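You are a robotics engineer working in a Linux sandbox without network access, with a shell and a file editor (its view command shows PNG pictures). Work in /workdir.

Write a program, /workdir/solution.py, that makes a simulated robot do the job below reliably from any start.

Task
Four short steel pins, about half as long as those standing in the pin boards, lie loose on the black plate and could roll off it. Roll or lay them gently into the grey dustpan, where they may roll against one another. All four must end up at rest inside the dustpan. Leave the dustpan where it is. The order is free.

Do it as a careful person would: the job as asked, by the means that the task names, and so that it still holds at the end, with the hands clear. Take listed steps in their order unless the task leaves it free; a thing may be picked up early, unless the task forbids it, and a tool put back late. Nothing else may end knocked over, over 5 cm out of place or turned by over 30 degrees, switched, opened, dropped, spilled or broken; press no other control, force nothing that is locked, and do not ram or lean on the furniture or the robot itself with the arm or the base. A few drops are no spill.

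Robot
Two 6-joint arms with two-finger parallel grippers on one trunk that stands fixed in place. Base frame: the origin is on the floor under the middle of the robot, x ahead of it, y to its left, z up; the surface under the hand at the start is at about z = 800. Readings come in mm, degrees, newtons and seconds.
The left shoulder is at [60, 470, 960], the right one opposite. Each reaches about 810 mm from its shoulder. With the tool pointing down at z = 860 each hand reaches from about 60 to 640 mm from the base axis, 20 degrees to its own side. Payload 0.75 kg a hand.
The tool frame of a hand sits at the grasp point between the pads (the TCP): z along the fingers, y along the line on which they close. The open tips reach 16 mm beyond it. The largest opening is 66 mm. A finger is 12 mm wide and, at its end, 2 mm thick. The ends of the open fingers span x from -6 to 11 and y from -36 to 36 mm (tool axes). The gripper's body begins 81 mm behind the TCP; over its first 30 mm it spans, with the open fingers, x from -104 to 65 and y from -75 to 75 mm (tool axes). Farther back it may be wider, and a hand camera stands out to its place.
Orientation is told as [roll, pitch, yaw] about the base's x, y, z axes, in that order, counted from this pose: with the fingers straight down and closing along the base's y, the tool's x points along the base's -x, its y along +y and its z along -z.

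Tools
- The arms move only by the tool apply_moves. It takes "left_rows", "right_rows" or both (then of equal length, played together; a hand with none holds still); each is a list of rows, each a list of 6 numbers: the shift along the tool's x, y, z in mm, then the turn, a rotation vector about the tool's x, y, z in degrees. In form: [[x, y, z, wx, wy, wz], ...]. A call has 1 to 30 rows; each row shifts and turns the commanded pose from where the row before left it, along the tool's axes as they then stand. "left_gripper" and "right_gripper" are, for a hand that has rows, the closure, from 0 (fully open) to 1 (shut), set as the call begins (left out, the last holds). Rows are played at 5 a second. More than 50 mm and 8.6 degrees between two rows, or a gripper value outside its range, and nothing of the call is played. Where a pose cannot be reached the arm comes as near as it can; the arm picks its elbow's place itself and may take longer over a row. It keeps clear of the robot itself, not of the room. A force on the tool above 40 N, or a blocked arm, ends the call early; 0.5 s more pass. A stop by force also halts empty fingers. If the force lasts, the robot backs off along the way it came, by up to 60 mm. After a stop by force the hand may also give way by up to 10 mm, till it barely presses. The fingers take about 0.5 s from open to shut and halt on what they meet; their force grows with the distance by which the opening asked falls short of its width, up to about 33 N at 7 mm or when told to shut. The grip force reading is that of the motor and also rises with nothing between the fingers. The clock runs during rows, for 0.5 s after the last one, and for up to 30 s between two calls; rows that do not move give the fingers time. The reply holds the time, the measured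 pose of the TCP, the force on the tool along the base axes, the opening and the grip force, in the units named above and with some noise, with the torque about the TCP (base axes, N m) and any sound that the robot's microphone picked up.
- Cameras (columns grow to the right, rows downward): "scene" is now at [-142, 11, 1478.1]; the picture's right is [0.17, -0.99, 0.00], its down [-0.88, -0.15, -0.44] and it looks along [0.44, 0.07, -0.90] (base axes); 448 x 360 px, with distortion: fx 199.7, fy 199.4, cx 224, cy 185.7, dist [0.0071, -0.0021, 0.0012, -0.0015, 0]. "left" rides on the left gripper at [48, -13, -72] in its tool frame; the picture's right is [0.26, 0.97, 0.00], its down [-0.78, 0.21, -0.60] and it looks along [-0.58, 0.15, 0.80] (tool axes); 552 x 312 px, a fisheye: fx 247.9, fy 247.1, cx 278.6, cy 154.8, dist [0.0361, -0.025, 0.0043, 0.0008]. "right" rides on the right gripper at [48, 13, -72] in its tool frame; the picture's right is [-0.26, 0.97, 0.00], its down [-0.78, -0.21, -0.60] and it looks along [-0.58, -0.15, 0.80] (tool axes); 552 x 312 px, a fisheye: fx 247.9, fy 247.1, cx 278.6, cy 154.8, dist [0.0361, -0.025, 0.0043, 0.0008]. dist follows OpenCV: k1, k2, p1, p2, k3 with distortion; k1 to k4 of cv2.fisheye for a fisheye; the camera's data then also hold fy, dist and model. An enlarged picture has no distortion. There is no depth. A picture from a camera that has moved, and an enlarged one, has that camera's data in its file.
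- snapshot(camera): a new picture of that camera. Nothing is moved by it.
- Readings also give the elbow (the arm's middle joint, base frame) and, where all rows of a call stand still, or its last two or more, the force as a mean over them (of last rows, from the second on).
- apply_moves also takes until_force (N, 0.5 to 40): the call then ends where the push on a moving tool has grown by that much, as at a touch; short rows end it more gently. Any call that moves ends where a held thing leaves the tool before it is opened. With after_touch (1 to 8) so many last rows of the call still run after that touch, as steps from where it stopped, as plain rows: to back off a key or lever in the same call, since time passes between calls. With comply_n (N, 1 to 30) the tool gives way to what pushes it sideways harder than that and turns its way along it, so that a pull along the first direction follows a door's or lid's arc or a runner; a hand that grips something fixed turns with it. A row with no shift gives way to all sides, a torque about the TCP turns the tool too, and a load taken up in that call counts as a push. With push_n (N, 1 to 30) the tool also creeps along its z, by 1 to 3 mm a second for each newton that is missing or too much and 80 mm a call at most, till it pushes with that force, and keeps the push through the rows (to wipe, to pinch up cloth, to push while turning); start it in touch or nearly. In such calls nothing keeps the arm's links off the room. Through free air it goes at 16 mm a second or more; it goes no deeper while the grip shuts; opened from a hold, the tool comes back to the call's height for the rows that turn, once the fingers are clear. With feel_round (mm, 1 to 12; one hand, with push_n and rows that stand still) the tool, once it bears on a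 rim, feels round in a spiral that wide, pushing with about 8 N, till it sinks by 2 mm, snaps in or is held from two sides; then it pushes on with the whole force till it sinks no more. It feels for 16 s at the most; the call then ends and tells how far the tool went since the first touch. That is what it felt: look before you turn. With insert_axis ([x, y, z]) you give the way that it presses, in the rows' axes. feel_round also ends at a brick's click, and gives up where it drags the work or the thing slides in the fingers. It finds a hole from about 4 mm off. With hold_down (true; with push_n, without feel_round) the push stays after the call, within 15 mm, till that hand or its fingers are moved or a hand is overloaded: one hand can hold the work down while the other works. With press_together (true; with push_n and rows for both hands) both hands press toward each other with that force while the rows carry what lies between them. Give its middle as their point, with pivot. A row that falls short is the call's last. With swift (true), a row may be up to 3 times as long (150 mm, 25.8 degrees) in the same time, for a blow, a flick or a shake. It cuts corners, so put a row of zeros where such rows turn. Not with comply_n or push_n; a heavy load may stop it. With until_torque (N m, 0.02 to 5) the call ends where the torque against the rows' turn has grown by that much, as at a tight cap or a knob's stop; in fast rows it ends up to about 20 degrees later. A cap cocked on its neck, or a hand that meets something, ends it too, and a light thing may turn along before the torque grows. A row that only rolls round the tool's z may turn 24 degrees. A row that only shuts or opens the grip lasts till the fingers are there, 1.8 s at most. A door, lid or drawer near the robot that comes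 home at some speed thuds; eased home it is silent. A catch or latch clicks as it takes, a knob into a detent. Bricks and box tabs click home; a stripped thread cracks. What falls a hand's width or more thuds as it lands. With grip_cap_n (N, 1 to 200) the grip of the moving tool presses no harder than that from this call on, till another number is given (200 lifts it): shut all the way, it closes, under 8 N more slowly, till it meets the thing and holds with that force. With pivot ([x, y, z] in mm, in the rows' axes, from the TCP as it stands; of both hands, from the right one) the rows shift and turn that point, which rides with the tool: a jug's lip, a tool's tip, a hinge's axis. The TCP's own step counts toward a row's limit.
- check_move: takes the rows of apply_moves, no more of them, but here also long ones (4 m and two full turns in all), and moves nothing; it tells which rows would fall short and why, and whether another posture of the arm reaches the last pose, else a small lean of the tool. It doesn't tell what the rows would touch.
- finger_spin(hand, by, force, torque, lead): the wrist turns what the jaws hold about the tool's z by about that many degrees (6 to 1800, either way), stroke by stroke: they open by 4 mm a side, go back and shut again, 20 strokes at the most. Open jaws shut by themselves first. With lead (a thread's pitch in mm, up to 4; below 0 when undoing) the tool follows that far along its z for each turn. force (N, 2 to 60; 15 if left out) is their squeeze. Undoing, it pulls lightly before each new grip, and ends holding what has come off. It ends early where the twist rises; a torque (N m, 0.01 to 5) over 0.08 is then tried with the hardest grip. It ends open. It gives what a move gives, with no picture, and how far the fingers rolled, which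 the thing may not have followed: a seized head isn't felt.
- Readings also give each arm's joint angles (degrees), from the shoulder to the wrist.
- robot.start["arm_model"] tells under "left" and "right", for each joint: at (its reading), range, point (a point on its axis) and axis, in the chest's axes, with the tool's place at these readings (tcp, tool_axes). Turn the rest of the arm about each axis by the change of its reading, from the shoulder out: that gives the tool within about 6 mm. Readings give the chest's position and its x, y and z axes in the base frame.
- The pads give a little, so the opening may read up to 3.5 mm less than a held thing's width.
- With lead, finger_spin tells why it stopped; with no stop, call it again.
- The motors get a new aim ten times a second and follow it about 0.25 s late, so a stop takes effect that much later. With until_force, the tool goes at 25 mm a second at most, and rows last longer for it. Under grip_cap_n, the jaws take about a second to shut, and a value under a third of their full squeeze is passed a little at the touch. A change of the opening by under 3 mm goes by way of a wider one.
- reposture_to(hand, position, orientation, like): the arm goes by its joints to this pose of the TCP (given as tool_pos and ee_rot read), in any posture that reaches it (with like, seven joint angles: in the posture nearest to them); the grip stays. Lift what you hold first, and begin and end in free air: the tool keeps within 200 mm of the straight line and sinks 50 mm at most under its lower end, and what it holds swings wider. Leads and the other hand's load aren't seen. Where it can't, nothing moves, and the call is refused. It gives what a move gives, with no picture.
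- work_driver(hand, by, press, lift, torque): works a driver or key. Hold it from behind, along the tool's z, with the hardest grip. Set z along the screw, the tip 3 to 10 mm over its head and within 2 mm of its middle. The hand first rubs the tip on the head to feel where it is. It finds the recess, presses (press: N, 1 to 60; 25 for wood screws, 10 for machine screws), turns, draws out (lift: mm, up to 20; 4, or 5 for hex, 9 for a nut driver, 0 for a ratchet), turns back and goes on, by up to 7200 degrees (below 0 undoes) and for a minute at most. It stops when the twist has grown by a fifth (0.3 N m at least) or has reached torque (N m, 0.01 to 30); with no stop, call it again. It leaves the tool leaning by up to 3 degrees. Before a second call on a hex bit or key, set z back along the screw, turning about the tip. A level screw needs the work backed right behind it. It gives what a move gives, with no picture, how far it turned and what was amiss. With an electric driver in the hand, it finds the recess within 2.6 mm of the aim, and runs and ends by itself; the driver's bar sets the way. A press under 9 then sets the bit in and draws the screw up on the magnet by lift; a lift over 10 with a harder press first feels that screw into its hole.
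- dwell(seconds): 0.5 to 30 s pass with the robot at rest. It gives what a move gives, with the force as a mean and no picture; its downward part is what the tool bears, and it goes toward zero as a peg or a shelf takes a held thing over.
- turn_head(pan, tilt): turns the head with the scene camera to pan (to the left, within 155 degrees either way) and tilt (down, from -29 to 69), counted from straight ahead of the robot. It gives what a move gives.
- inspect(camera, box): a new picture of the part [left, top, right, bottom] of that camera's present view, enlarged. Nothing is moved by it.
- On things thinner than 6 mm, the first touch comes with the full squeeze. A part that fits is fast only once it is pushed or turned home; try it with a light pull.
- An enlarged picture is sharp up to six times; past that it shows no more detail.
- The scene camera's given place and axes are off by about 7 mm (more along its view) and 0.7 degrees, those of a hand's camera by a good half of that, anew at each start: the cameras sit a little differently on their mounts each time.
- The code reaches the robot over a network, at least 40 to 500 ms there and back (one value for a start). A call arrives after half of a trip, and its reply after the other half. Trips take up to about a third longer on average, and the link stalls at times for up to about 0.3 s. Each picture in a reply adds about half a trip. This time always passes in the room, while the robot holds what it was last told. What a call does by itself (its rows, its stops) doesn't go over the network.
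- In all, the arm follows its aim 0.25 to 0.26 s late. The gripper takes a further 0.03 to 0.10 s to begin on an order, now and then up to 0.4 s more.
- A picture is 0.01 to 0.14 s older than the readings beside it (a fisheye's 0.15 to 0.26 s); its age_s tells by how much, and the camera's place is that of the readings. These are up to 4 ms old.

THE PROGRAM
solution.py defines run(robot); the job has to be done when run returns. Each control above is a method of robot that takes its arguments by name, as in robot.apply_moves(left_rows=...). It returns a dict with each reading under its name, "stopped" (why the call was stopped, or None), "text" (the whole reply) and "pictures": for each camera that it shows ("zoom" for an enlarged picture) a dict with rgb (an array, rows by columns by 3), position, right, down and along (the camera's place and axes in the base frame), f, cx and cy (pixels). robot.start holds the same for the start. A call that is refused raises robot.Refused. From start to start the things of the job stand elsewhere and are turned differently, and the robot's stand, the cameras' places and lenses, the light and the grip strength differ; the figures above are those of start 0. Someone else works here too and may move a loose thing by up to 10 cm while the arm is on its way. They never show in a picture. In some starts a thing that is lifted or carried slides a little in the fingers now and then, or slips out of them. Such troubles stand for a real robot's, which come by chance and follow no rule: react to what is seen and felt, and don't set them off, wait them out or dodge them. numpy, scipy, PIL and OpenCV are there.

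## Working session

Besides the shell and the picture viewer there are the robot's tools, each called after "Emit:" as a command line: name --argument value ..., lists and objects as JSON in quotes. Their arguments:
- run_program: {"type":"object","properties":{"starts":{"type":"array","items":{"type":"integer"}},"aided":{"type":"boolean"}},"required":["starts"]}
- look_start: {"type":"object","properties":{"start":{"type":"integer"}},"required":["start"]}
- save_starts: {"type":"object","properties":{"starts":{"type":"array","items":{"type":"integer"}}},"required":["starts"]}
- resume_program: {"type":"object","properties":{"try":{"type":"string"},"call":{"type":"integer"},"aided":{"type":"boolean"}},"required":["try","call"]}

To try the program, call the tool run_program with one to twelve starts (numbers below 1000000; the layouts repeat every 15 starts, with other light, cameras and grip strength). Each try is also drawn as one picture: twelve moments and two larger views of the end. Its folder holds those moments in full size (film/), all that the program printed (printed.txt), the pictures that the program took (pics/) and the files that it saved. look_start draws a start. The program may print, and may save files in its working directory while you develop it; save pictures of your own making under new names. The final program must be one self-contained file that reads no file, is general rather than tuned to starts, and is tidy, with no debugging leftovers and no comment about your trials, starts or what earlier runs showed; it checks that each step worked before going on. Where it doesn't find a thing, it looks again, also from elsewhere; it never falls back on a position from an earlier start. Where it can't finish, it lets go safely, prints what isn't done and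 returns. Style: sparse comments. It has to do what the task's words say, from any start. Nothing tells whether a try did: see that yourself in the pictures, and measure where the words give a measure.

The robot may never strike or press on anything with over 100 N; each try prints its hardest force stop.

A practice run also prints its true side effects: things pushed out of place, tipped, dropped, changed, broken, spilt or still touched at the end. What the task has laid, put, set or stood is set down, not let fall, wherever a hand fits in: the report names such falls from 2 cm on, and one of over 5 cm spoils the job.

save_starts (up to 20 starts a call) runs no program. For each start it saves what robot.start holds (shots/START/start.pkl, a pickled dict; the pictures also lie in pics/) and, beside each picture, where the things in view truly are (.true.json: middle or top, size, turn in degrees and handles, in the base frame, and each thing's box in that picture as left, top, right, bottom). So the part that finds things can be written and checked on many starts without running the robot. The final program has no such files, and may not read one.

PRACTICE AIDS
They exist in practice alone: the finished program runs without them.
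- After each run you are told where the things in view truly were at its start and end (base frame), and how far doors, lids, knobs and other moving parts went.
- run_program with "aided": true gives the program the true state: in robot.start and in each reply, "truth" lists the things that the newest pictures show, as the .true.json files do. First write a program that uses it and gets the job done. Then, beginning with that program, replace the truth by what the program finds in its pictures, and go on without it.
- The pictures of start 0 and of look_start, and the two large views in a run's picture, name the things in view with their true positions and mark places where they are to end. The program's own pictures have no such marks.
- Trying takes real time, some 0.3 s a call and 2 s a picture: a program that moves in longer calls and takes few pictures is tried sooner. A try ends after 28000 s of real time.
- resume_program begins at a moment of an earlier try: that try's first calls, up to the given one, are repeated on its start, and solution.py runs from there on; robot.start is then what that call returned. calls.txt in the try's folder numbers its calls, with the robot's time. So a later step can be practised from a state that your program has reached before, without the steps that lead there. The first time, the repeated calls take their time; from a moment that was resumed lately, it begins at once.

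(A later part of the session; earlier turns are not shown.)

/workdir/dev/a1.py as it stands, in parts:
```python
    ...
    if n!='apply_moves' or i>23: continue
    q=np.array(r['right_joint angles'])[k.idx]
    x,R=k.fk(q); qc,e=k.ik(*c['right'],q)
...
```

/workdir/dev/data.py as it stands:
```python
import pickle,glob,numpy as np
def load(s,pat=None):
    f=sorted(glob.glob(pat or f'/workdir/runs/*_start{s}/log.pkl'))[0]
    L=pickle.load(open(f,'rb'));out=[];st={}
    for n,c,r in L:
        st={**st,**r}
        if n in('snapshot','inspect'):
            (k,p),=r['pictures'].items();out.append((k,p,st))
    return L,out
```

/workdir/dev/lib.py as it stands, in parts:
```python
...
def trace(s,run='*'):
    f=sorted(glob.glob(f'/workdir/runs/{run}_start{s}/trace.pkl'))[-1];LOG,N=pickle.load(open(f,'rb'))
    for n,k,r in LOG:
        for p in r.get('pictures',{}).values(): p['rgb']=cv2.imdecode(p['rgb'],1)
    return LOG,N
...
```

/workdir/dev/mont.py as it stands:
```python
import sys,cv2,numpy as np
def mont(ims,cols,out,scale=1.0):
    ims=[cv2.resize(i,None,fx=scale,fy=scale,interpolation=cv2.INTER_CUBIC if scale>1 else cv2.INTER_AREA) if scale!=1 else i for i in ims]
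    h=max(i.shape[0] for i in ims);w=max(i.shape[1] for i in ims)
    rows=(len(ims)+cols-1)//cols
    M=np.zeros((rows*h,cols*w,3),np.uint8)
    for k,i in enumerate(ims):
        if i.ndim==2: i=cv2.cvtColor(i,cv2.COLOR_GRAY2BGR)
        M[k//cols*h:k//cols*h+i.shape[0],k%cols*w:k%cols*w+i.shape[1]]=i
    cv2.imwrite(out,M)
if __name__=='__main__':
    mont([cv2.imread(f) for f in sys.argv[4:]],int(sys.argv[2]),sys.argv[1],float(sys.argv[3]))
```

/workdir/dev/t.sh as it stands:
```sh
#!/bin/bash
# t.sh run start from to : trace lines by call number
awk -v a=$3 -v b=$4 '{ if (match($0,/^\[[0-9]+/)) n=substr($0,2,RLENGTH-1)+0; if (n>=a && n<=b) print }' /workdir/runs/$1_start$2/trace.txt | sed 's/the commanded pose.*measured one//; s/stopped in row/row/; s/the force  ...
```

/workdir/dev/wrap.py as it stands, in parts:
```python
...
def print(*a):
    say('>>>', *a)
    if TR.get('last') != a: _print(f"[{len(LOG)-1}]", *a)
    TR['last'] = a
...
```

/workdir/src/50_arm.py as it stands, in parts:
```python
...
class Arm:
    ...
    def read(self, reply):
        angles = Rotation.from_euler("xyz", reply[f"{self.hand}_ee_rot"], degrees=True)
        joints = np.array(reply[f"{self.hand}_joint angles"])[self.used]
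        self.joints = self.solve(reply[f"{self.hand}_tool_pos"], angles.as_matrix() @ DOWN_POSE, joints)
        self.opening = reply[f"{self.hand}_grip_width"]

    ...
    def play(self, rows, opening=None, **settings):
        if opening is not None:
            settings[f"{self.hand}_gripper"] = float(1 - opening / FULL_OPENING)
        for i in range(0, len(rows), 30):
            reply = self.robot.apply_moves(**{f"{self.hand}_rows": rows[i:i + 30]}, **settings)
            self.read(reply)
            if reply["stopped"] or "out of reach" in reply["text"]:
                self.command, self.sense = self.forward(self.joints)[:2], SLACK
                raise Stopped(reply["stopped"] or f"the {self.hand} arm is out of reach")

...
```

```bash
cd /workdir; ls runs | tail -12; ls runs/013_start0 | head -20; cat dev/lib.py; cat dev/c4.py; cat dev/c6.py; cat dev/c7.py
```

```text
011_start2
011_start3
011_start4
011_start7
012_start0
012_start2
012_start4
013_start0
013_start10
013_start2
013_start4
013_start8
calls.txt
film
film.png
pics
printed.txt
solution.py
trace.pkl
trace.txt
import glob,sys
sys.path.insert(0,'/workdir/dev')
exec(''.join(open(f).read() for f in sorted(glob.glob('/workdir/src/*.py'))))
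from mont import mont
from data import *
import time
np.set_printoptions(suppress=True,linewidth=200,precision=1)
def rot_of(rpy): return Rotation.from_euler('xyz',rpy,degrees=True).as_matrix()@DOWN_POSE
def bgr(p): return np.ascontiguousarray(p['rgb'][:,:,::-1])
def dots(im,px,col,S=1):
    for u in px:
        if np.abs(u).max()<3000: cv2.circle(im,tuple(int(round((a+.5)*S-.5)) for a in u),1 if S>1 else 0,col,-1)
def mount_of(start,h):
    m=start['arm_model'][h];R=Rotation.from_matrix(np.array(m['tool_axes']).T).as_matrix();v=View(start['pictures'][h])
    return R.T@(v.position-start[h+'_tool_pos']),R.T@v.axes
def trace(s,run='*'):
    f=sorted(glob.glob(f'/workdir/runs/{run}_start{s}/trace.pkl'))[-1];LOG,N=pickle.load(open(f,'rb'))
    for n,k,r in LOG:
        for p in r.get('pictures',{}).values(): p['rgb']=cv2.imdecode(p['rgb'],1)
    return LOG,N
def pic(LOG,i): return list(LOG[i][2]['pictures'].values())[0]
def fitsize(im,w=552): return cv2.resize(im,(w,int(im.shape[0]*w/im.shape[1])),interpolation=cv2.INTER_CUBIC)
def look_view(L,n):
    v=View(pic(L,n['call']));v.position,v.axes=n['view']
    sec=finger_sections(np.linspace(TIP_Z,-70,10))
    for side,i in itertools.product((1,-1),range(9)): v.hide(on_tool(n['pose'],finger_corners(n['w'],side,sec[i:i+2])),4)
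    return v
exec(open('dev/lib.py').read())
class Fake: pass
LAY=pickle.load(open('dev/layouts.pkl','rb'));ims=[]
def P(p): return (int((620-p[1])*0.5),int((780-p[0])*0.5))
for s in [int(a) for a in sys.argv[1:]] or range(15):
    st,pan,T=LAY[s];rb=Fake();rb.start=st;arms=[Arm(rb,h) for h in SIDE];loose=list(T);laid=[];t0=time.time();x0=T[0][0]
    area=((x0+5,x0+131),(min(p[1] for p in T),max(p[1] for p in T)))
    print(s,pan);im=np.zeros((300,620,3),np.uint8)
    for f,_ in PAN_FACES[3:]: cv2.polylines(im,[np.array([P(p) for p in to_base(pan,f)])],True,(200,200,200))
    cv2.line(im,*[P(p) for p in to_base(pan,HANDLE)],(200,200,200),6);cv2.line(im,P([x0-85,620]),P([x0-85,-620]),(90,90,90))
    for k in range(8):
        if not loose: break
        t=plan_task(arms,pan,loose,laid,area)
        if not t: print('   none');break
        loose=[p for p in loose if p is not t.pin];a=t.arm;g=t.grasp;pose=shifted(g.pose,3*UP);hold=hold_at(pose,t.pin,PIN_R)
        l=plan_set_down(a,hold,pan,loose+laid,area,[t.taker]) if t.relay else plan_lay(a,hold,pan,laid,3-len(laid))
        if not l: print('   no spot');break
        r=plan_route(a,hold,pose,shifted(l.pose,l.push),terrain(pan,loose+laid),x0-7)
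        bot=np.array([held_pin(p,hold)[0,2]-PIN_R-PLATE_Z for p in r]);d=np.r_[0,np.linalg.norm(np.diff(r[:,:2],axis=0),axis=1)]
        mid=to_local(pan,held_pin(l.pose,hold).mean(axis=0))
        print('  ',a.hand[0],'R' if t.relay else ' ',f'c{t.cost:.0f} g{g.cost:.1f} w{g.opening} r{g.pose[4]} lay',l.pose[3:],l.pose[:2] if t.relay else mid[:2],f'push{np.linalg.norm(l.push):.0f} st{a.stretch(l.pose):.0f}/{a.stretch(r).max():.0f} len{d.sum():.0f} hmax{bot.max():.0f} >48:{d[bot>48].sum():.0f}')
        if k in (0,3) or t.relay:
            for p,b in zip(r[::2],bot[::2]): q=held_pin(p,hold);cv2.line(im,P(q[0]),P(q[-1]),(0,255,0) if b<30 else (0,255,255) if b<48 else (0,0,255))
        new=np.array([*on_tool(l.pose,hold.centre)[:2],l.pose[3]+(hold.sign<0)*180])
        if t.relay: loose.append(new);continue
        laid=[np.array([*to_base(pan,[min(to_local(pan,to_base(p,[0,0,0]))[0],mid[0]-31-22*(len(laid)-1-j)),0,0])[:2],p[2]]) for j,p in enumerate(laid)]+[new]
    print(f'   {time.time()-t0:.1f}s');cv2.putText(im,str(s),(5,20),0,0.6,(255,255,255));ims.append(im[:,60:560])
while len(ims)%3: ims.append(0*ims[0])
cv2.imwrite('dev/m1.png',np.vstack([np.hstack(ims[i:i+3]) for i in range(0,len(ims),3)]))
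exec(open('dev/lib.py').read())
def close_view(L,n):
    i=n['call'];v=View(pic(L,i));sh=np.zeros(3) if n['shift'] is None else n['shift']
    fit,share,count=fit_pan(v,n['pan']-sh,np.array([30,30,10,8,.5,.5]),25,range(-6,7,3));v.position+=sh+fit[3]*UP;v.axes=turn([*fit[4:],0])@v.axes
    return v,fit[:3]+sh
def true_pins(n):
    P=[t for t in n['truth'] if 'top' in t and t['name']=='dustpan'][0];pan=np.array([*P['top'][:2],P['yaw']])
    return [np.r_[to_local(pan,t['centre']),wrap(t['yaw']-pan[2],180),t['tilt']] for t in n['truth'] if t['name'].startswith('short')]
if __name__=='__main__':
  D=[]
  for f in sorted(glob.glob('runs/01[0-9]_start*/trace.pkl')):
    run,s=f[5:8],int(f.split('start')[1].split('/')[0]);L,N=trace(s,run);S=[n for n in N if n['kind']=='survey'];ref=close_view(L,S[0]);last=None
    for n in S[1:]:
        T=[p for p in true_pins(n) if abs(p[0])<160 and abs(p[1])<150];key=np.round(np.ravel(T)/2).tolist()
        if T and key!=last: D.append((run,s,n['call'],ref,close_view(L,n),T))
        last=key
  pickle.dump(D,open('dev/inpan.pkl','wb'));print(len(D))
exec(open('dev/lib.py').read())
D=pickle.load(open('dev/inpan.pkl','rb'));ims=[]
u,v=np.meshgrid(np.arange(-95,140,1.),np.arange(-135,136,1.),indexing='ij');G=np.dstack([u,v,0*u+14.5])
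for run,s,c,(r,rp),(w,wp),T in D:
    if len(T)>=3:
        d=w.at(to_base(wp,G))-r.at(to_base(rp,G));im=np.clip(128+150*np.nan_to_num(d),0,255).astype(np.uint8);cv2.putText(im,f'{run} {s} {c}',(3,230),0,.45,255);ims.append(im)
while len(ims)%5: ims.append(0*ims[0])
cv2.imwrite('dev/m1.png',np.vstack([np.hstack(ims[i:i+5]) for i in range(0,len(ims),5)]))
```

View /workdir/start0/pics/000_scene.png

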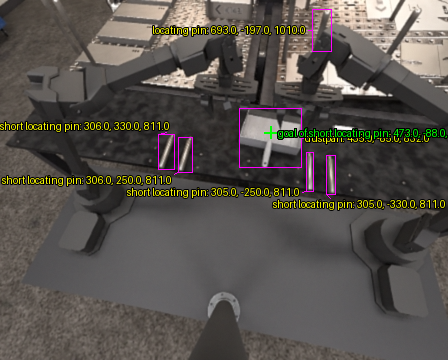

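```bash
cd /workdir; dev/t.sh 013 2 0 75 200
```

```text
[1 3s] move l [ 190. 430. 1060. 0. 0. 0.] err [-0.5 2.1 -2.7 0.1 -0.7 -0.4] F11 Fz5 w66.1 
[2 5s] move r [ 190. -430. 1060. 0. 0. 0.] err [-0.5 -0.7 -2. 0.2 0.4 0. ] F12 Fz6 w66.0 
[7 7s] SURVEY [ 548.3 -113.6 0.4] loose [351.5 282.1 -0.2] [350. 202.5 -0.2] [ 346.5 -378.9 -0.5] [ 348. -298.9 -0.2] laid 
 truth pan[ 551. -114. 1.] (356,200,11) (356,-300,11) (356,280,11) (356,-380,11)
[8 12s] move l [409.7 52.1 980. -50.1 0. 22. ] err [-12.8 -10. -0.5 -0.4 -0.3 0. ] F17 Fz-2 w30.1 
[9 12s] sight [ 547.1 -113.1 0.4] exp [ 548.3 -113.6 0.4] jerr [ 1.3 1.6 -2.5 -4.5 4.1 0.8]
[10 15s] move l [ 190. 430. 1060. 0. 0. 0.] err [ 0.9 1.9 2.1 0.1 -0.7 -0.3] F11 Fz5 w30.1 
[11 18s] move r [ 411.8 -213.2 980. 36.1 0. 15. ] err [-3.7 3.9 -2. 0.2 -0. -0.7] F17 Fz-3 w30.1 
[12 18s] sight [ 551.1 -110.4 0.4] exp [ 548.3 -113.6 0.4] jerr [-1.9 0.7 -1.2 4.9 2. -0.2]
[13 21s] move r [ 190. -430. 1060. 0. 0. 0.] err [ 2. 1.1 1.1 -0.1 0.4 0.8] F12 Fz7 w30.1 
[16 21s] SURVEY [ 549.1 -111.7 0.4] loose [352. 284.2 0. ] [350.5 204.2 0. ] [ 347.5 -377.1 -0.5] [ 349. -296.8 -0.2] laid 
 truth pan[ 551. -114. 1.] (356,200,11) (356,-300,11) (356,280,11) (356,-380,11)
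[16 21s] TASK right [ 349. -296.8 -0.2] cost33 [ 349.7 -296.8 817.6 -0.2 0. 18. ] 44.0
[17 28s] move r [ 349.7 -296.8 902.6 -0.2 0. 18. ] err [-0.1 -3.5 -1.5 -0.4 -0.4 -0.2] F13 Fz1 w44.2 
[18 28s] refind [ 349.5 -296.8 0.5] exp [ 349. -296.8 -0.2]
[19 30s] move r [ 350.2 -296.7 849.6 0.5 0. 18. ] err [ 1.4 3.3 2.1 0.2 -0. 0.4] F9 Fz8 w44.2 
[20 30s] refind [ 351. -296.4 0. ] exp [ 349.5 -296.8 0.5]
[21 31s] move r [ 350.2 -296.4 849.6 0. 0. 18. ] err [ 0. 0.5 -0.2 -0.1 0.4 -0.1] F6 Fz5 w44.2 
[22 31s] refind [ 351.5 -296.4 -0.2] exp [ 349.5 -296.4 0. ]
[23 33s] move r [ 350.2 -296.4 830.6 -0.2 0. 18. ] err [-1.3 0.9 0.2 0.1 -0.1 0. ] F9 Fz8 w44.2 
[24 36s] STOP row 10 (right hand): touch [ 350.5 -296.9 818.2 0.3 -0.4 18.3] F [-2.9, -3.4, -0.2] st291 pan[ 551. -114. 1.] (356,200,11) (356,-300,11) (356,280,11) (356,-380,11)
[25 36s] move r [ 350.2 -296.4 821.2 -0.2 0. 18. ] err [ 1. 0.5 3.2 -0.5 0.4 0.7] F11 Fz-11 w44.1 
[26 38s] move r [ 350.2 -296.4 821.2 -0.2 0. 18. ] err [-0.9 0.1 0.2 0.1 0.1 -0.1] F11 Fz2 w44.1 
[27 38s] refind [ 353.5 -296. 0. ] exp [ 349.5 -296.4 -0.2]
[28 39s] grip 0 21.3 pan[ 551. -114. 1.] (356,200,11) (356,-301,11) (356,280,11) (356,-380,11)
[28 39s] PICKED [2.7 0. 9.5] pan[ 551. -114. 1.] (356,200,11) (356,-301,11) (356,280,11) (356,-380,11)
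[29 41s] move r [ 349.2 -296.7 840.8 -0.1 -0.1 17.6] err [-0.4 -1. -3.6 -0.2 -0.1 -0.3] F10 Fz-10 w21.3 
[31 53s] move r [ 533.1 -118.7 845.8 90.4 -6. 17.6] err [-0.3 -1.8 -0.3 0.3 -0.1 -0.5] F28 Fz-2 w21.3 
[31 53s] CARRIED believed [-15.4 -1.9 35.7] pan[ 551. -114. 1.] (356,200,11) in(-14,-3,37) (356,280,11) (356,-380,11)
[32 55s] move r [ 533.1 -118.7 831.7 90.4 -6. 17.6] err [ 0.9 0.4 0.3 -0. 0.1 0. ] F5 Fz3 w21.3 pan[ 551. -114. 1.] (356,200,11) in(-13,0,24 a-1 t91) (356,280,11) (356,-380,11)
[33 56s] move r [ 533.1 -118.7 825.7 90.4 -6. 17.6] err [ 1.7 0.7 1.6 -0.3 -0.2 0.2] F8 Fz5 w21.3 pan[ 551. -114. 1.] (356,200,11) in(-12,0,19 a-1 t91) (356,280,11) (356,-380,11)
[34 58s] grip 29.0 29.5 pan[ 551. -114. 1.] (356,200,11) in(-13,0,15 a-1) (356,280,11) (356,-380,11)
[35 59s] move r [ 531. -116.9 856.8 90.3 -6.1 18.2] err [-1.7 -0.7 -2.8 0.3 0.2 -0.3] F9 Fz-9 w29.5 
[36 61s] move r [ 523.8 -135.8 910. 90.6 -5.9 17.9] err [ 1.4 0.1 3.1 -0.3 -0.3 0.2] F26 Fz-2 w29.5 
[37 65s] move r [ 190. -430. 1060. 0. 0. 0.] err [-0.6 -1.1 -0.9 -0. 0.8 0.7] F12 Fz6 w29.5 
[40 65s] SURVEY [ 549.2 -111.7 0.4] loose [352. 284.2 0. ] [352. 204.2 -0.5] [ 347.5 -377.1 -0.5] laid [-13.2 0.8 -0.3] 
 truth pan[ 551. -114. 1.] (356,200,11) in(-13,0,15 a-1) (356,280,11) (356,-380,11)
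[40 65s] TASK right [ 347.5 -377.1 -0.5] cost40 [ 348.2 -377.1 817.6 -0.5 0. 18. ] 44.0
[41 72s] move r [ 348.2 -377.1 902.6 -0.5 0. 18. ] err [-2.8 6.7 -1.8 0.6 -0.3 -0.4] F9 Fz2 w44.3 
[42 72s] refind [ 350.5 -378.7 -0.2] exp [ 347.5 -377.1 -0.5]
[43 74s] move r [ 351.2 -378.7 849.6 -0.2 0. 18. ] err [ 1.6 -0.6 1.5 -0.5 0.1 0.4] F10 Fz8 w44.3 
[44 74s] refind None exp [ 350.5 -378.7 -0.2]
[44 74s] >>> Looking again: the pin is no longer where it was.
[45 76s] move r [ 333.2 -379.1 910. -0.8 0.1 18.4] err [-1.8 -0.1 -1.9 0.4 0.3 -0.5] F13 Fz-13 w44.3 
[46 78s] move r [ 190. -430. 1060. 0. 0. 0.] err [ 0. -0.9 -1.2 -0. 0.1 0.1] F10 Fz-10 w44.3 
[49 78s] SURVEY [ 549.1 -111.8 0.4] loose [352. 284.2 0. ] [350.5 204.2 0. ] [ 361.1 -476.6 352. ] laid [-13.2 0.8 -0.3] 
 truth pan[ 551. -114. 1.] (356,200,11) in(-13,0,15 a-1) (356,280,11) (370,-480,11 a-8)
[49 78s] TASK right [ 361.1 -476.6 352. ] cost48 [ 361.8 -476.7 817.6 -8. 0. 18. ] 44.0
[50 86s] move r [ 361.8 -476.7 902.6 -8. 0. 18. ] err [ 0.8 2.6 2.1 -0.1 0.4 0.1] F6 Fz6 w44.3 
[51 86s] refind [ 363.9 -481.5 352. ] exp [ 361.1 -476.6 352. ]
[52 88s] move r [ 364.6 -481.6 849.6 -8. 0. 18. ] err [ 0.2 1.3 -0.1 0.4 0.2 -0.1] F9 Fz8 w44.3 
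[53 88s] refind [ 367. -481.6 352.2] exp [ 363.9 -481.5 352. ]
[54 90s] move r [ 364.7 -481.3 830.6 -7.8 0. 18. ] err [ 0.5 -0.6 -1.4 -0.3 -0.3 -0.2] F10 Fz9 w44.3 
[55 92s] STOP row 8 (right hand): touch [ 365.2 -481.6 819.1 -8. 0. 18. ] F [-0.8, 1.5, 3.4] st249 pan[ 551. -114. 1.] (356,200,11) in(-13,0,15 a-1) (356,280,11) (370,-480,11 a-8)
[56 93s] move r [ 364.7 -481.3 822.1 -7.8 0. 18. ] err [-0.3 1. 2.8 0.5 0.2 0.1] F13 Fz-13 w44.3 
[57 93s] refind [ 366.5 -481.1 352.5] exp [ 364. -481.2 352.2]
[58 95s] grip 0 21.3 pan[ 551. -114. 1.] (356,200,11) in(-13,0,15 a-1) (356,280,11) (370,-481,11 a-8)
[58 95s] PICKED [ 4.5 -0. 11.9] pan[ 551. -114. 1.] (356,200,11) in(-13,0,15 a-1) (356,280,11) (370,-481,11 a-8)
[59 97s] move r [ 364.6 -480.5 843.7 -7.2 0.2 18.2] err [-0.9 -1.4 -3.4 -0.2 -0.4 -0.3] F15 Fz-15 w21.3 
[61 109s] move r [ 563.4 -117.6 868.6 90.4 -18. 18.2] err [-1.7 0.4 -6.9 0.5 0.6 -0.7] F31 Fz-5 w21.3 
[61 109s] CARRIED believed [16.3 0.2 49.6] pan[ 551. -114. 1.] (356,200,11) in(-13,0,15 a-1) (356,280,11) in(17,-1,51 a-1)
[62 111s] move r [ 563.4 -117.6 834.2 90.4 -18. 18.2] err [ 0.1 -0.2 4.4 -0.3 -0.5 -0.1] F8 Fz4 w21.3 
[63 113s] move r [ 545.2 -117.7 834.2 90.4 -18. 18.2] err [ 2.3 -1.3 1.7 -0.3 -0.3 0.2] F27 Fz-5 w21.3 
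[64 114s] move r [ 545.2 -117.7 828.2 90.4 -18. 18.2] err [ 2. -0. 7.3 -0.2 -0.3 0.5] F10 Fz10 w21.3 
[65 116s] move r [ 545.2 -117.7 828.2 90.4 -18. 18.2] err [ 3.6 -0. 6.9 -0.6 -0.9 0.6] F12 Fz11 w21.3 
[66 117s] grip 29.0 27.9 pan[ 551. -114. 1.] (356,200,11) in(-23,1,14 a-1) (356,280,11) in(8,-2,15 a-2)
[67 119s] move r [ 539.3 -117.4 863.2 89.8 -19. 18.8] err [ -7. 1.6 -14.3 1.1 1.7 -1.1] F24 Fz-5 w29.2 
[68 121s] move r [ 513.7 -136.6 910. 90.9 -17.3 17.8] err [ 0.2 -1. 0.7 -0.1 -0.1 0.2] F23 Fz-3 w29.2 
[69 125s] move r [ 190. -430. 1060. 0. 0. 0.] err [ 0.8 0.2 1.4 -0.1 0.4 1.3] F13 Fz7 w29.2 
[72 125s] SURVEY [ 549.2 -111.8 0.4] loose [352.5 283.9 -0.2] [350.5 204.2 0. ] laid [-27.2 0.8 -0.3] [ 3.8 0. -0.6] 
 truth pan[ 551. -114. 1.] (356,200,11) in(-32,3,14 a-1) (356,280,11) in(8,-2,15 a-2)
[72 125s] TASK left [350.5 204.2 0. ] cost93 relay [353.2 204.2 816. 0. 0. 0. ] 44.0
[73 132s] move l [353.2 204.2 901. 0. 0. 0. ] err [-6.2 -8. -0.5 -0.8 0.6 0.4] F13 Fz1 w43.9 
[74 132s] refind [351. 200.9 1.2] exp [350.5 204.2 0. ]
[75 134s] move l [353.7 200.9 848. 1.2 0. 0. ] err [-1.2 -1. 0.6 0.3 -0.1 -0.1] F7 Fz7 w43.9 
```

```bash
cd /workdir; grep -n "TASK\|>>>" runs/013_start4/trace.txt | cut -c1-220 | head -20; grep -n "TASK\|>>>" runs/013_start0/trace.txt | cut -c1-220 | head -30
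```

```text
13:[16 22s] TASK right [ 296.5 -200.8    0.5] cost47  [ 295.4 -200.8  817.6    0.5    0.    33. ] 44.0
36:[38 66s] TASK right [ 296.5 -281.     0.8] cost53  [ 295.4 -281.   817.6    0.8    0.    33. ] 44.0
62:[62 114s] >>> Looking again: the right arm is out of reach.
64:[63 115s] >>> Looking again: the right arm is out of reach.
66:[64 116s] >>> Looking again: the right arm is out of reach.
68:[65 117s] >>> Looking again: the right arm is out of reach.
70:[66 118s] >>> Looking again: the right arm is out of reach.
72:[67 119s] >>> Looking again: the right arm is out of reach.
74:[68 120s] >>> Looking again: the right arm is out of reach.
76:[69 121s] >>> Looking again: the right arm is out of reach.
78:[70 122s] >>> Looking again: the right arm is out of reach.
80:[71 123s] >>> Looking again: the right arm is out of reach.
82:[72 124s] >>> Looking again: the right arm is out of reach.
84:[73 125s] >>> Looking again: the right arm is out of reach.
86:[74 126s] >>> Looking again: the right arm is out of reach.
87:[74 126s] >>> Not done.
88:[74 126s] >>> END pan[365. 140. 179.] (306,300,11) in(-69,19,14) (306,380,11) in(29,23,15) maxF 24
13:[16 24s] TASK left [306.  253.2  -0.8] cost62  [304.9 253.3 817.6  -0.8   0.   33. ] 44.0
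35:[37 69s] TASK right [ 303.5 -247.1   -0.5] cost29  [ 305.2 -247.1  817.1   -0.5    0.    10. ] 44.0
58:[59 115s] TASK right [ 302.  -327.5   -0.2] cost33  [ 303.7 -327.5  817.1   -0.2    0.    10. ] 44.0
82:[82 162s] TASK left [307.  332.9  -0.5] cost99 relay [309.7 332.9 816.   -0.5   0.    0. ] 44.0
104:[102 200s] TASK right [328.3  75.9  15.2] cost29  [328.2  74.  821.4  15.2  10.   18. ] 44.0
112:[109 214s] >>> Looking again: the fingers did not come down around the pin.
118:[115 222s] TASK right [328.3  75.9  15.2] cost29  [328.2  74.  821.4  15.2  10.   18. ] 44.0
126:[122 238s] >>> Looking again: the fingers did not come down around the pin.
132:[128 246s] TASK right [328.3  75.9  15. ] cost29  [328.2  74.  821.4  15.   10.   18. ] 44.0
140:[135 260s] >>> Looking again: the fingers did not come down around the pin.
146:[141 268s] TASK right [328.3  75.9  15.2] cost29  [328.2  74.  821.4  15.2  10.   18. ] 44.0
154:[148 283s] >>> Looking again: the fingers did not come down around the pin.
160:[154 291s] TASK right [328.3  75.9  15.2] cost29  [328.2  74.  821.4  15.2  10.   18. ] 44.0
168:[161 306s] >>> Looking again: the fingers did not come down around the pin.
174:[167 314s] TASK right [328.3  75.9  15. ] cost29  [328.2  74.  821.4  15.   10.   18. ] 44.0
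182:[174 329s] >>> Looking again: the fingers did not come down around the pin.
188:[180 336s] TASK right [328.3  75.9  15. ] cost29  [328.2  74.  821.4  15.   10.   18. ] 44.0
203:[194 361s] >>> Looking again: the fingers did not close on the pin.
209:[200 368s] TASK right [325.5  89.8  15. ] cost30  [323.8  87.4 821.6  15.   10.   26. ] 44.0
217:[207 384s] >>> Looking again: the fingers did not come down around the pin.
223:[213 392s] TASK right [325.5  89.8  15. ] cost30  [323.8  87.4 821.6  15.   10.   26. ] 44.0
231:[220 407s] >>> Looking again: the fingers did not come down around the pin.
237:[226 415s] TASK right [325.5  89.8  15. ] cost30  [323.8  87.4 821.6  15.   10.   26. ] 44.0
252:[240 438s] >>> Looking again: the fingers did not close on the pin.
258:[246 446s] TASK right [328.7  80.8  13.8] cost29  [327.   78.4 821.6  13.8  10.   26. ] 44.0
268:[255 462s] >>> Looking again: the fingers did not come down around the pin.
269:[255 462s] >>> Not done.
270:[255 462s] >>> END pan[473. -88.  -5.] in(-65,22,14 a-3) in(-35,-0,14 a-2) (329,79,11 a15) in(15,-3,15) maxF 29
```

```bash
cd /workdir; dev/t.sh 013 0 102 110 200; dev/t.sh 013 4 50 63 220; python3 - <<'E'
exec(open('dev/lib.py').read())
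L,N=trace(4,'013')
for i in range(36,64):
    n,k,r=L[i]
    if n=='apply_moves': print(i,np.array(r['right_joint angles']), r['text'][-160:].replace('\n',' ') if 'reach' in r['text'] else '')
m=L[0][2]['arm_model']['right']
print(m['range']); print(np.array(m['axis'])); print(np.array(m['point']))
E
```

```text
[102 200s] SURVEY [475.2 -86.1 -5.6] loose [328.3 75.9 15.2] laid [-39.5 13.4 -0.5] [-17.5 0.2 0.1] [13.6 -0. -0. ] 
 truth pan[473. -88. -5.] in(-65,22,14 a-3) in(-35,-0,14 a-2) (329,74,11 a16) in(15,-3,15)
[102 200s] TASK right [328.3 75.9 15.2] cost29 [328.2 74. 821.4 15.2 10. 18. ] 44.0
[103 206s] move r [332.1 59.7 905.1 15.2 10. 18. ] err [ 1.7 -2.9 -11.8 -0.4 -1.3 -0.7] F25 Fz-2 w44.0 
[104 206s] refind [321.7 79.2 15.2] exp [328.3 75.9 15.2]
[105 208s] move r [323.1 71.9 852.9 15.2 10. 18. ] err [1.8 0.3 2.8 0.2 0.3 0.3] F6 Fz6 w44.0 
[106 208s] refind [321.2 79. 14.5] exp [321.7 79.2 15.2]
[107 211s] move r [321.6 77.2 834.4 14.5 10. 18. ] err [-0.5 2.5 -0.6 0. 0.1 -0. ] F26 Fz0 w44.0 
[108 213s] STOP row 3 (right hand): touch [320. 78.9 832.4 14.4 10. 17.9] F [-6.0, -16.4, -2.6] st547 pan[473. -88. -5.] in(-65,22,14 a-3) in(-35,-0,14 a-2) (329,74,11 a16) in(15,-3,15)
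[109 214s] STOP row 3 (right hand): touch [320. 79.4 831.9 14.5 10.2 18. ] F [-0.5, -2.0, -1.8] st546 pan[473. -88. -5.] in(-65,22,14 a-3) in(-35,-0,14 a-2) (329,74,11 a16) in(15,-3,15)
[109 214s] >>> Looking again: the fingers did not come down around the pin.
[110 216s] move r [321.3 74.3 861.4 14.5 10.2 18. ] err [-0.9 -1.3 5.1 0.3 -0.2 0. ] F8 Fz-8 w44.0 
[50 86s] move r [ 303.3 -200.7 844.6 45.7 -0.8 34.6] err [-0.2 0.6 0.5 0.4 0.1 -0.1] F7 Fz2 w21.1 
[52 95s] STOP the right arm is out of reach [288.6 63.7 862.2 69.5 0.6 33.5] F [-6.8, -16.7, -0.7] st475 pan[365. 140. 179.] (306,300,11) in(-4,20,15) (306,380,11) in(78,85,44 a-20 t89)
[53 96s] move r [288.6 63.7 863. 69.5 0.6 33.5] err [ 0.3 0.2 -0.7 -0.1 -0.2 -0. ] F6 Fz-3 w21.1 
[54 100s] move r [333.3 120.7 868.6 89.2 -12. 33.5] err [-0.6 2.5 2.3 0. -0. 0.1] F22 Fz0 w21.1 
[54 100s] CARRIED believed [26.3 11.5 58.8] pan[365. 140. 179.] (306,300,11) in(-4,20,15) (306,380,11) in(34,23,52 a1 t89)
[55 102s] move r [333.3 120.7 833.1 89.2 -12. 33.5] err [-0.2 -0.2 0.9 0.2 -0.1 0. ] F6 Fz4 w21.1 pan[365. 140. 179.] (306,300,11) in(-4,20,15) (306,380,11) in(33,26,16 a1 t89)
[56 104s] move r [344. 120.6 833.1 89.2 -12. 33.5] err [ 0.2 -0.5 0.5 -0.2 -0. 0.2] F23 Fz2 w21.1 pan[365. 140. 179.] (306,300,11) in(-4,20,15) (306,380,11) in(23,25,16 a1 t89)
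[57 105s] move r [344. 120.6 827.1 89.2 -12. 33.5] err [ 1.4 1.9 5.6 -0.3 -0.2 0.4] F21 Fz6 w21.1 pan[365. 140. 179.] (306,300,11) in(-4,20,14) (306,380,11) in(21,23,15)
[58 107s] move r [344. 120.6 827.1 89.2 -12. 33.5] err [ 2.2 2.9 5.4 -0.3 -0.4 0.8] F17 Fz11 w21.1 pan[365. 140. 179.] (306,300,11) in(-4,19,14) (306,380,11) in(21,22,15)
[59 109s] grip 29.0 29.2 pan[365. 140. 179.] (306,300,11) in(-69,19,14) (306,380,11) in(19,22,15)
[60 111s] move r [339.3 123.7 861.7 88.9 -12.4 34.3] err [ -4.6 -4.3 -12. 0.7 0.5 -1.5] F23 Fz-5 w29.2 
[61 113s] move r [321.8 79.9 910. 89.6 -11.9 32.7] err [ 0.4 0.8 1.3 -0.3 0.1 0.6] F22 Fz-3 w29.2 
[62 114s] STOP the right arm is out of reach [315.3 48.4 918.9 84.5 -10.6 31.6] F [9.6, 17.2, -1.6] st486 pan[365. 140. 179.] (306,300,11) in(-69,19,14) (306,380,11) in(29,23,15)
[62 114s] >>> Looking again: the right arm is out of reach.
[63 115s] STOP the right arm is out of reach [311.4 33.5 934.5 82.5 -9.9 32. ] F [7.5, 16.3, -3.3] st475 pan[365. 140. 179.] (306,300,11) in(-69,19,14) (306,380,11) in(29,23,15)
[63 115s] >>> Looking again: the right arm is out of reach.
39 [ 56.3 -13.3   0.  144.4 -44.6  36.3  90. ] 
41 [ 54.6  -1.3   0.  146.2 -60.   28.  109. ] 
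43 [ 53.8   2.8   0.  146.9 -68.7  24.9 118.2] 
44 [ 54.3   4.8   0.  147.3 -73.8  24.6 124. ] 
45 [ 54.4   3.9   0.  147.  -71.4  25.3 121.7] 
47 [ 54.5   3.8   0.  146.9 -72.3  25.4 122.5] 
48 [ 54.5   0.4   0.  146.6 -64.5  26.5 113.6] 
49 [ 49.4   2.    0.  143.7 -78.3   0.1  82.8]  the tool's z of: [340.0, -350.0] chest position: [0.0, -0.0, 959.9] chest axes: [[1.0, 0.0, 0.0], [0.0, 1.0, 0.0], [0.0, 0.0, 1.0]] head pan, tilt: [0.1, 50.0]
50 [ 49.4   2.3   0.  143.6 -78.3  -0.3  82.4] 
51 [  64.3   28.9    0.    94.  -166.8  -28.2  161.9] 
52 [  66.    31.3    0.    90.2 -174.6  -28.8  174.5] ut the tool's z of: [0.0, -350.0] chest position: [0.0, -0.0, 959.9] chest axes: [[1.0, 0.0, 0.0], [0.0, 1.0, 0.0], [0.0, 0.0, 1.0]] head pan, tilt: [0.1, 50.0]
53 [  66.1   31.3    0.    90.1 -175.   -28.8  174.9] 
54 [  63.9   43.5    0.    66.5 -172.2  -38.7  148. ] 
55 [  63.7   46.2    0.    68.9 -170.9  -33.7  146.2] 
56 [  62.7   47.1    0.    67.2 -170.   -34.4  145. ] 
57 [  62.7   47.7    0.    66.4 -170.   -34.4  145. ] 
58 [  62.7   47.7    0.    66.5 -169.9  -33.7  144.8] 
59 [  62.8   47.7    0.    66.6 -170.1  -33.8  145. ] 
60 [  63.6   45.1    0.    67.5 -171.7  -37.   146.9] 
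61 [  62.8   31.9    0.    79.2 -170.7  -38.   145.8] 
62 [  62.9   26.     0.    87.  -175.2  -37.5  154. ] t the tool's z of: [20.0, -330.0] chest position: [0.0, -0.0, 959.9] chest axes: [[1.0, 0.0, 0.0], [0.0, 1.0, 0.0], [0.0, 0.0, 1.0]] head pan, tilt: [0.1, 50.0]
63 [  62.6   22.1    0.    90.3 -175.5  -37.9  156.2] t the tool's z of: [20.0, -330.0] chest position: [0.0, -0.0, 959.9] chest axes: [[1.0, 0.0, 0.0], [0.0, 1.0, 0.0], [0.0, 0.0, 1.0]] head pan, tilt: [0.1, 50.0]
[[-175.0, 175.0], [-104.0, 70.0], [0.0, 0.0], [2.0, 178.0], [-175.0, 175.0], [-105.0, 126.0], [-175.0, 175.0]]
[[ 0.   0.   1. ]
 [-0.9  0.5  0. ]
 [ 0.   0.   0. ]
 [-0.9  0.5  0. ]
 [ 0.5  0.9  0.1]
 [-0.9  0.5  0. ]
 [-0.  -0.  -1. ]]
[[  60.  -470.   -48.1]
 [  60.  -470.     0. ]
 [  60.  -470.     0. ]
 [ 142.9 -317.4  251.8]
 [ 237.7 -143.   276.5]
 [ 285.1  -55.9  288.9]
 [ 284.4  -57.   184.1]]
```

```bash
cd /workdir; dev/t.sh 013 4 46 52 200; dev/t.sh 013 10 0 400 200 | grep -n ">>>\|TASK\|CARRIED\|sight" | cut -c1-230
```

```text
[46 78s] refind [ 319. -278.2 -1. ] exp [ 307.5 -279.5 -0.8]
[47 80s] grip 0 21.1 pan[365. 140. 179.] (306,300,11) in(-4,20,15) (306,380,11) (306,-280,12)
[47 80s] PICKED [ 6.9 -0. 10.3] pan[365. 140. 179.] (306,300,11) in(-4,20,15) (306,380,11) (306,-280,12)
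[48 82s] move r [ 307.6 -277.3 843.4 -0.8 0.5 33.5] err [-2.5 -1.8 -2.5 0.2 -0.3 -0.8] F12 Fz-12 w21.1 
[49 85s] STOP the right arm is out of reach [ 303.3 -200.7 846.5 45.7 -0.8 34.6] F [-7.1, -8.7, 2.9] st255 pan[365. 140. 179.] (306,300,11) in(-4,20,15) (306,380,11) (298,-200,31 a47 t92)
[50 86s] move r [ 303.3 -200.7 844.6 45.7 -0.8 34.6] err [-0.2 0.6 0.5 0.4 0.1 -0.1] F7 Fz2 w21.1 
[52 95s] STOP the right arm is out of reach [288.6 63.7 862.2 69.5 0.6 33.5] F [-6.8, -16.7, -0.7] st475 pan[365. 140. 179.] (306,300,11) in(-4,20,15) (306,380,11) in(78,85,44 a-20 t89)
6:[9 11s] sight [ 527.5 -47.7 -105.6] exp [ 529.6 -52.7 -105.6] jerr [-0.5 0.1 -0.7 1.8 0.9 -2.8]
9:[12 18s] sight [ 532.1 -42.2 -105.6] exp [ 529.6 -52.7 -105.6] jerr [ 0.5 0.6 -1.4 -1.5 2.2 0.1]
13:[16 21s] TASK left [398.5 243.6 -0.8] cost56 [397.4 243.6 817.6 -0.8 0. 33. ] 44.0
29:[31 47s] CARRIED believed [ -9.4 -11.7 51.2] pan[ 533. -38. -105.] in(4,-14,48 a0 t91) (405,-250,11) (406,330,11) (405,-330,11)
39:[41 61s] TASK left [398.5 323.6 -0.5] cost90 [397.4 323.6 817.6 -0.5 0. 33. ] 44.0
44:[45 68s] >>> Looking again: the pin is no longer where it was.
49:[50 72s] TASK left [409.6 226.1 357. ] cost80 [408.5 226.2 817.6 -3. 0. 33. ] 44.0
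63:[63 97s] CARRIED believed [ 21.7 -13.9 49.3] pan[ 533. -38. -105.] in(13,-17,15) (405,-250,11) in(36,-16,44 a1) (405,-330,11)
68:[67 105s] >>> Looking again: the pin does not come down.
73:[72 119s] CARRIED believed [-314.8 -221.2 34.8] pan[ 533. -38. -105.] in(-16,-18,14 a-1) (405,-250,11) (398,311,29 a0 t91) (405,-330,11)
84:[83 133s] TASK left [394.5 307.9 -1. ] cost88 [393.4 307.9 817.6 -1. 0. 33. ] 44.0
100:[98 160s] CARRIED believed [ 29.7 -11.1 50.5] pan[ 533. -38. -105.] in(-16,-18,14 a-1) (405,-250,11) in(43,-14,47 a1) (405,-330,11)
110:[108 174s] TASK right [ 394. -257.1 -0.2] cost33 [ 395.7 -257.1 817.1 -0.2 0. 10. ] 44.0
124:[120 195s] CARRIED believed [67.2 -1.6 54.4] pan[ 533. -38. -105.] in(-16,-18,14 a-1) in(70,1,53) in(50,-18,15) (405,-330,11)
130:[125 205s] >>> Looking again: the right arm is out of reach.
136:[131 212s] TASK right [ 393.5 -337.5 -0.5] cost40 [ 395.2 -337.5 817.1 -0.5 0. 10. ] 44.0
149:[142 232s] CARRIED believed [66.9 2.2 52. ] pan[ 532. -39. -105.] in(-22,-18,15 a-1) in(56,1,15 a1) in(4,-18,15 a1) in(70,4,52 a0 t89)
154:[146 240s] >>> Looking again: the pin does not come down.
159:[150 251s] CARRIED believed [315.2 -48.2 34. ] pan[ 532. -39. -105.] in(-22,-17,14 a-1) in(25,3,15) in(3,-18,15 a1) (399,-333,32 a1)
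169:[160 263s] TASK right [ 392. -339.6 -0.2] cost40 [ 393.7 -339.6 817.1 -0.2 0. 10. ] 44.0
182:[171 281s] >>> Looking again: row 12 (right hand): the held thing left the tool; .
187:[176 286s] TASK right [ 432.9 -279.2 4.8] cost33 [ 434.6 -279.1 817.1 4.8 0. 10. ] 44.0
201:[188 307s] CARRIED believed [67.4 -0.9 52.5] pan[ 532. -39. -105.] in(-22,-17,14 a-1) in(25,3,15) in(3,-18,15 a1) in(71,2,51 a-4 t89)
211:[198 320s] >>> All four pins lie in the dustpan.
212:[198 320s] >>> END pan[ 532. -39. -105.] in(-53,-17,14) in(-4,2,15 a1) in(-28,-18,15 a1) in(47,2,15) maxF 33
```

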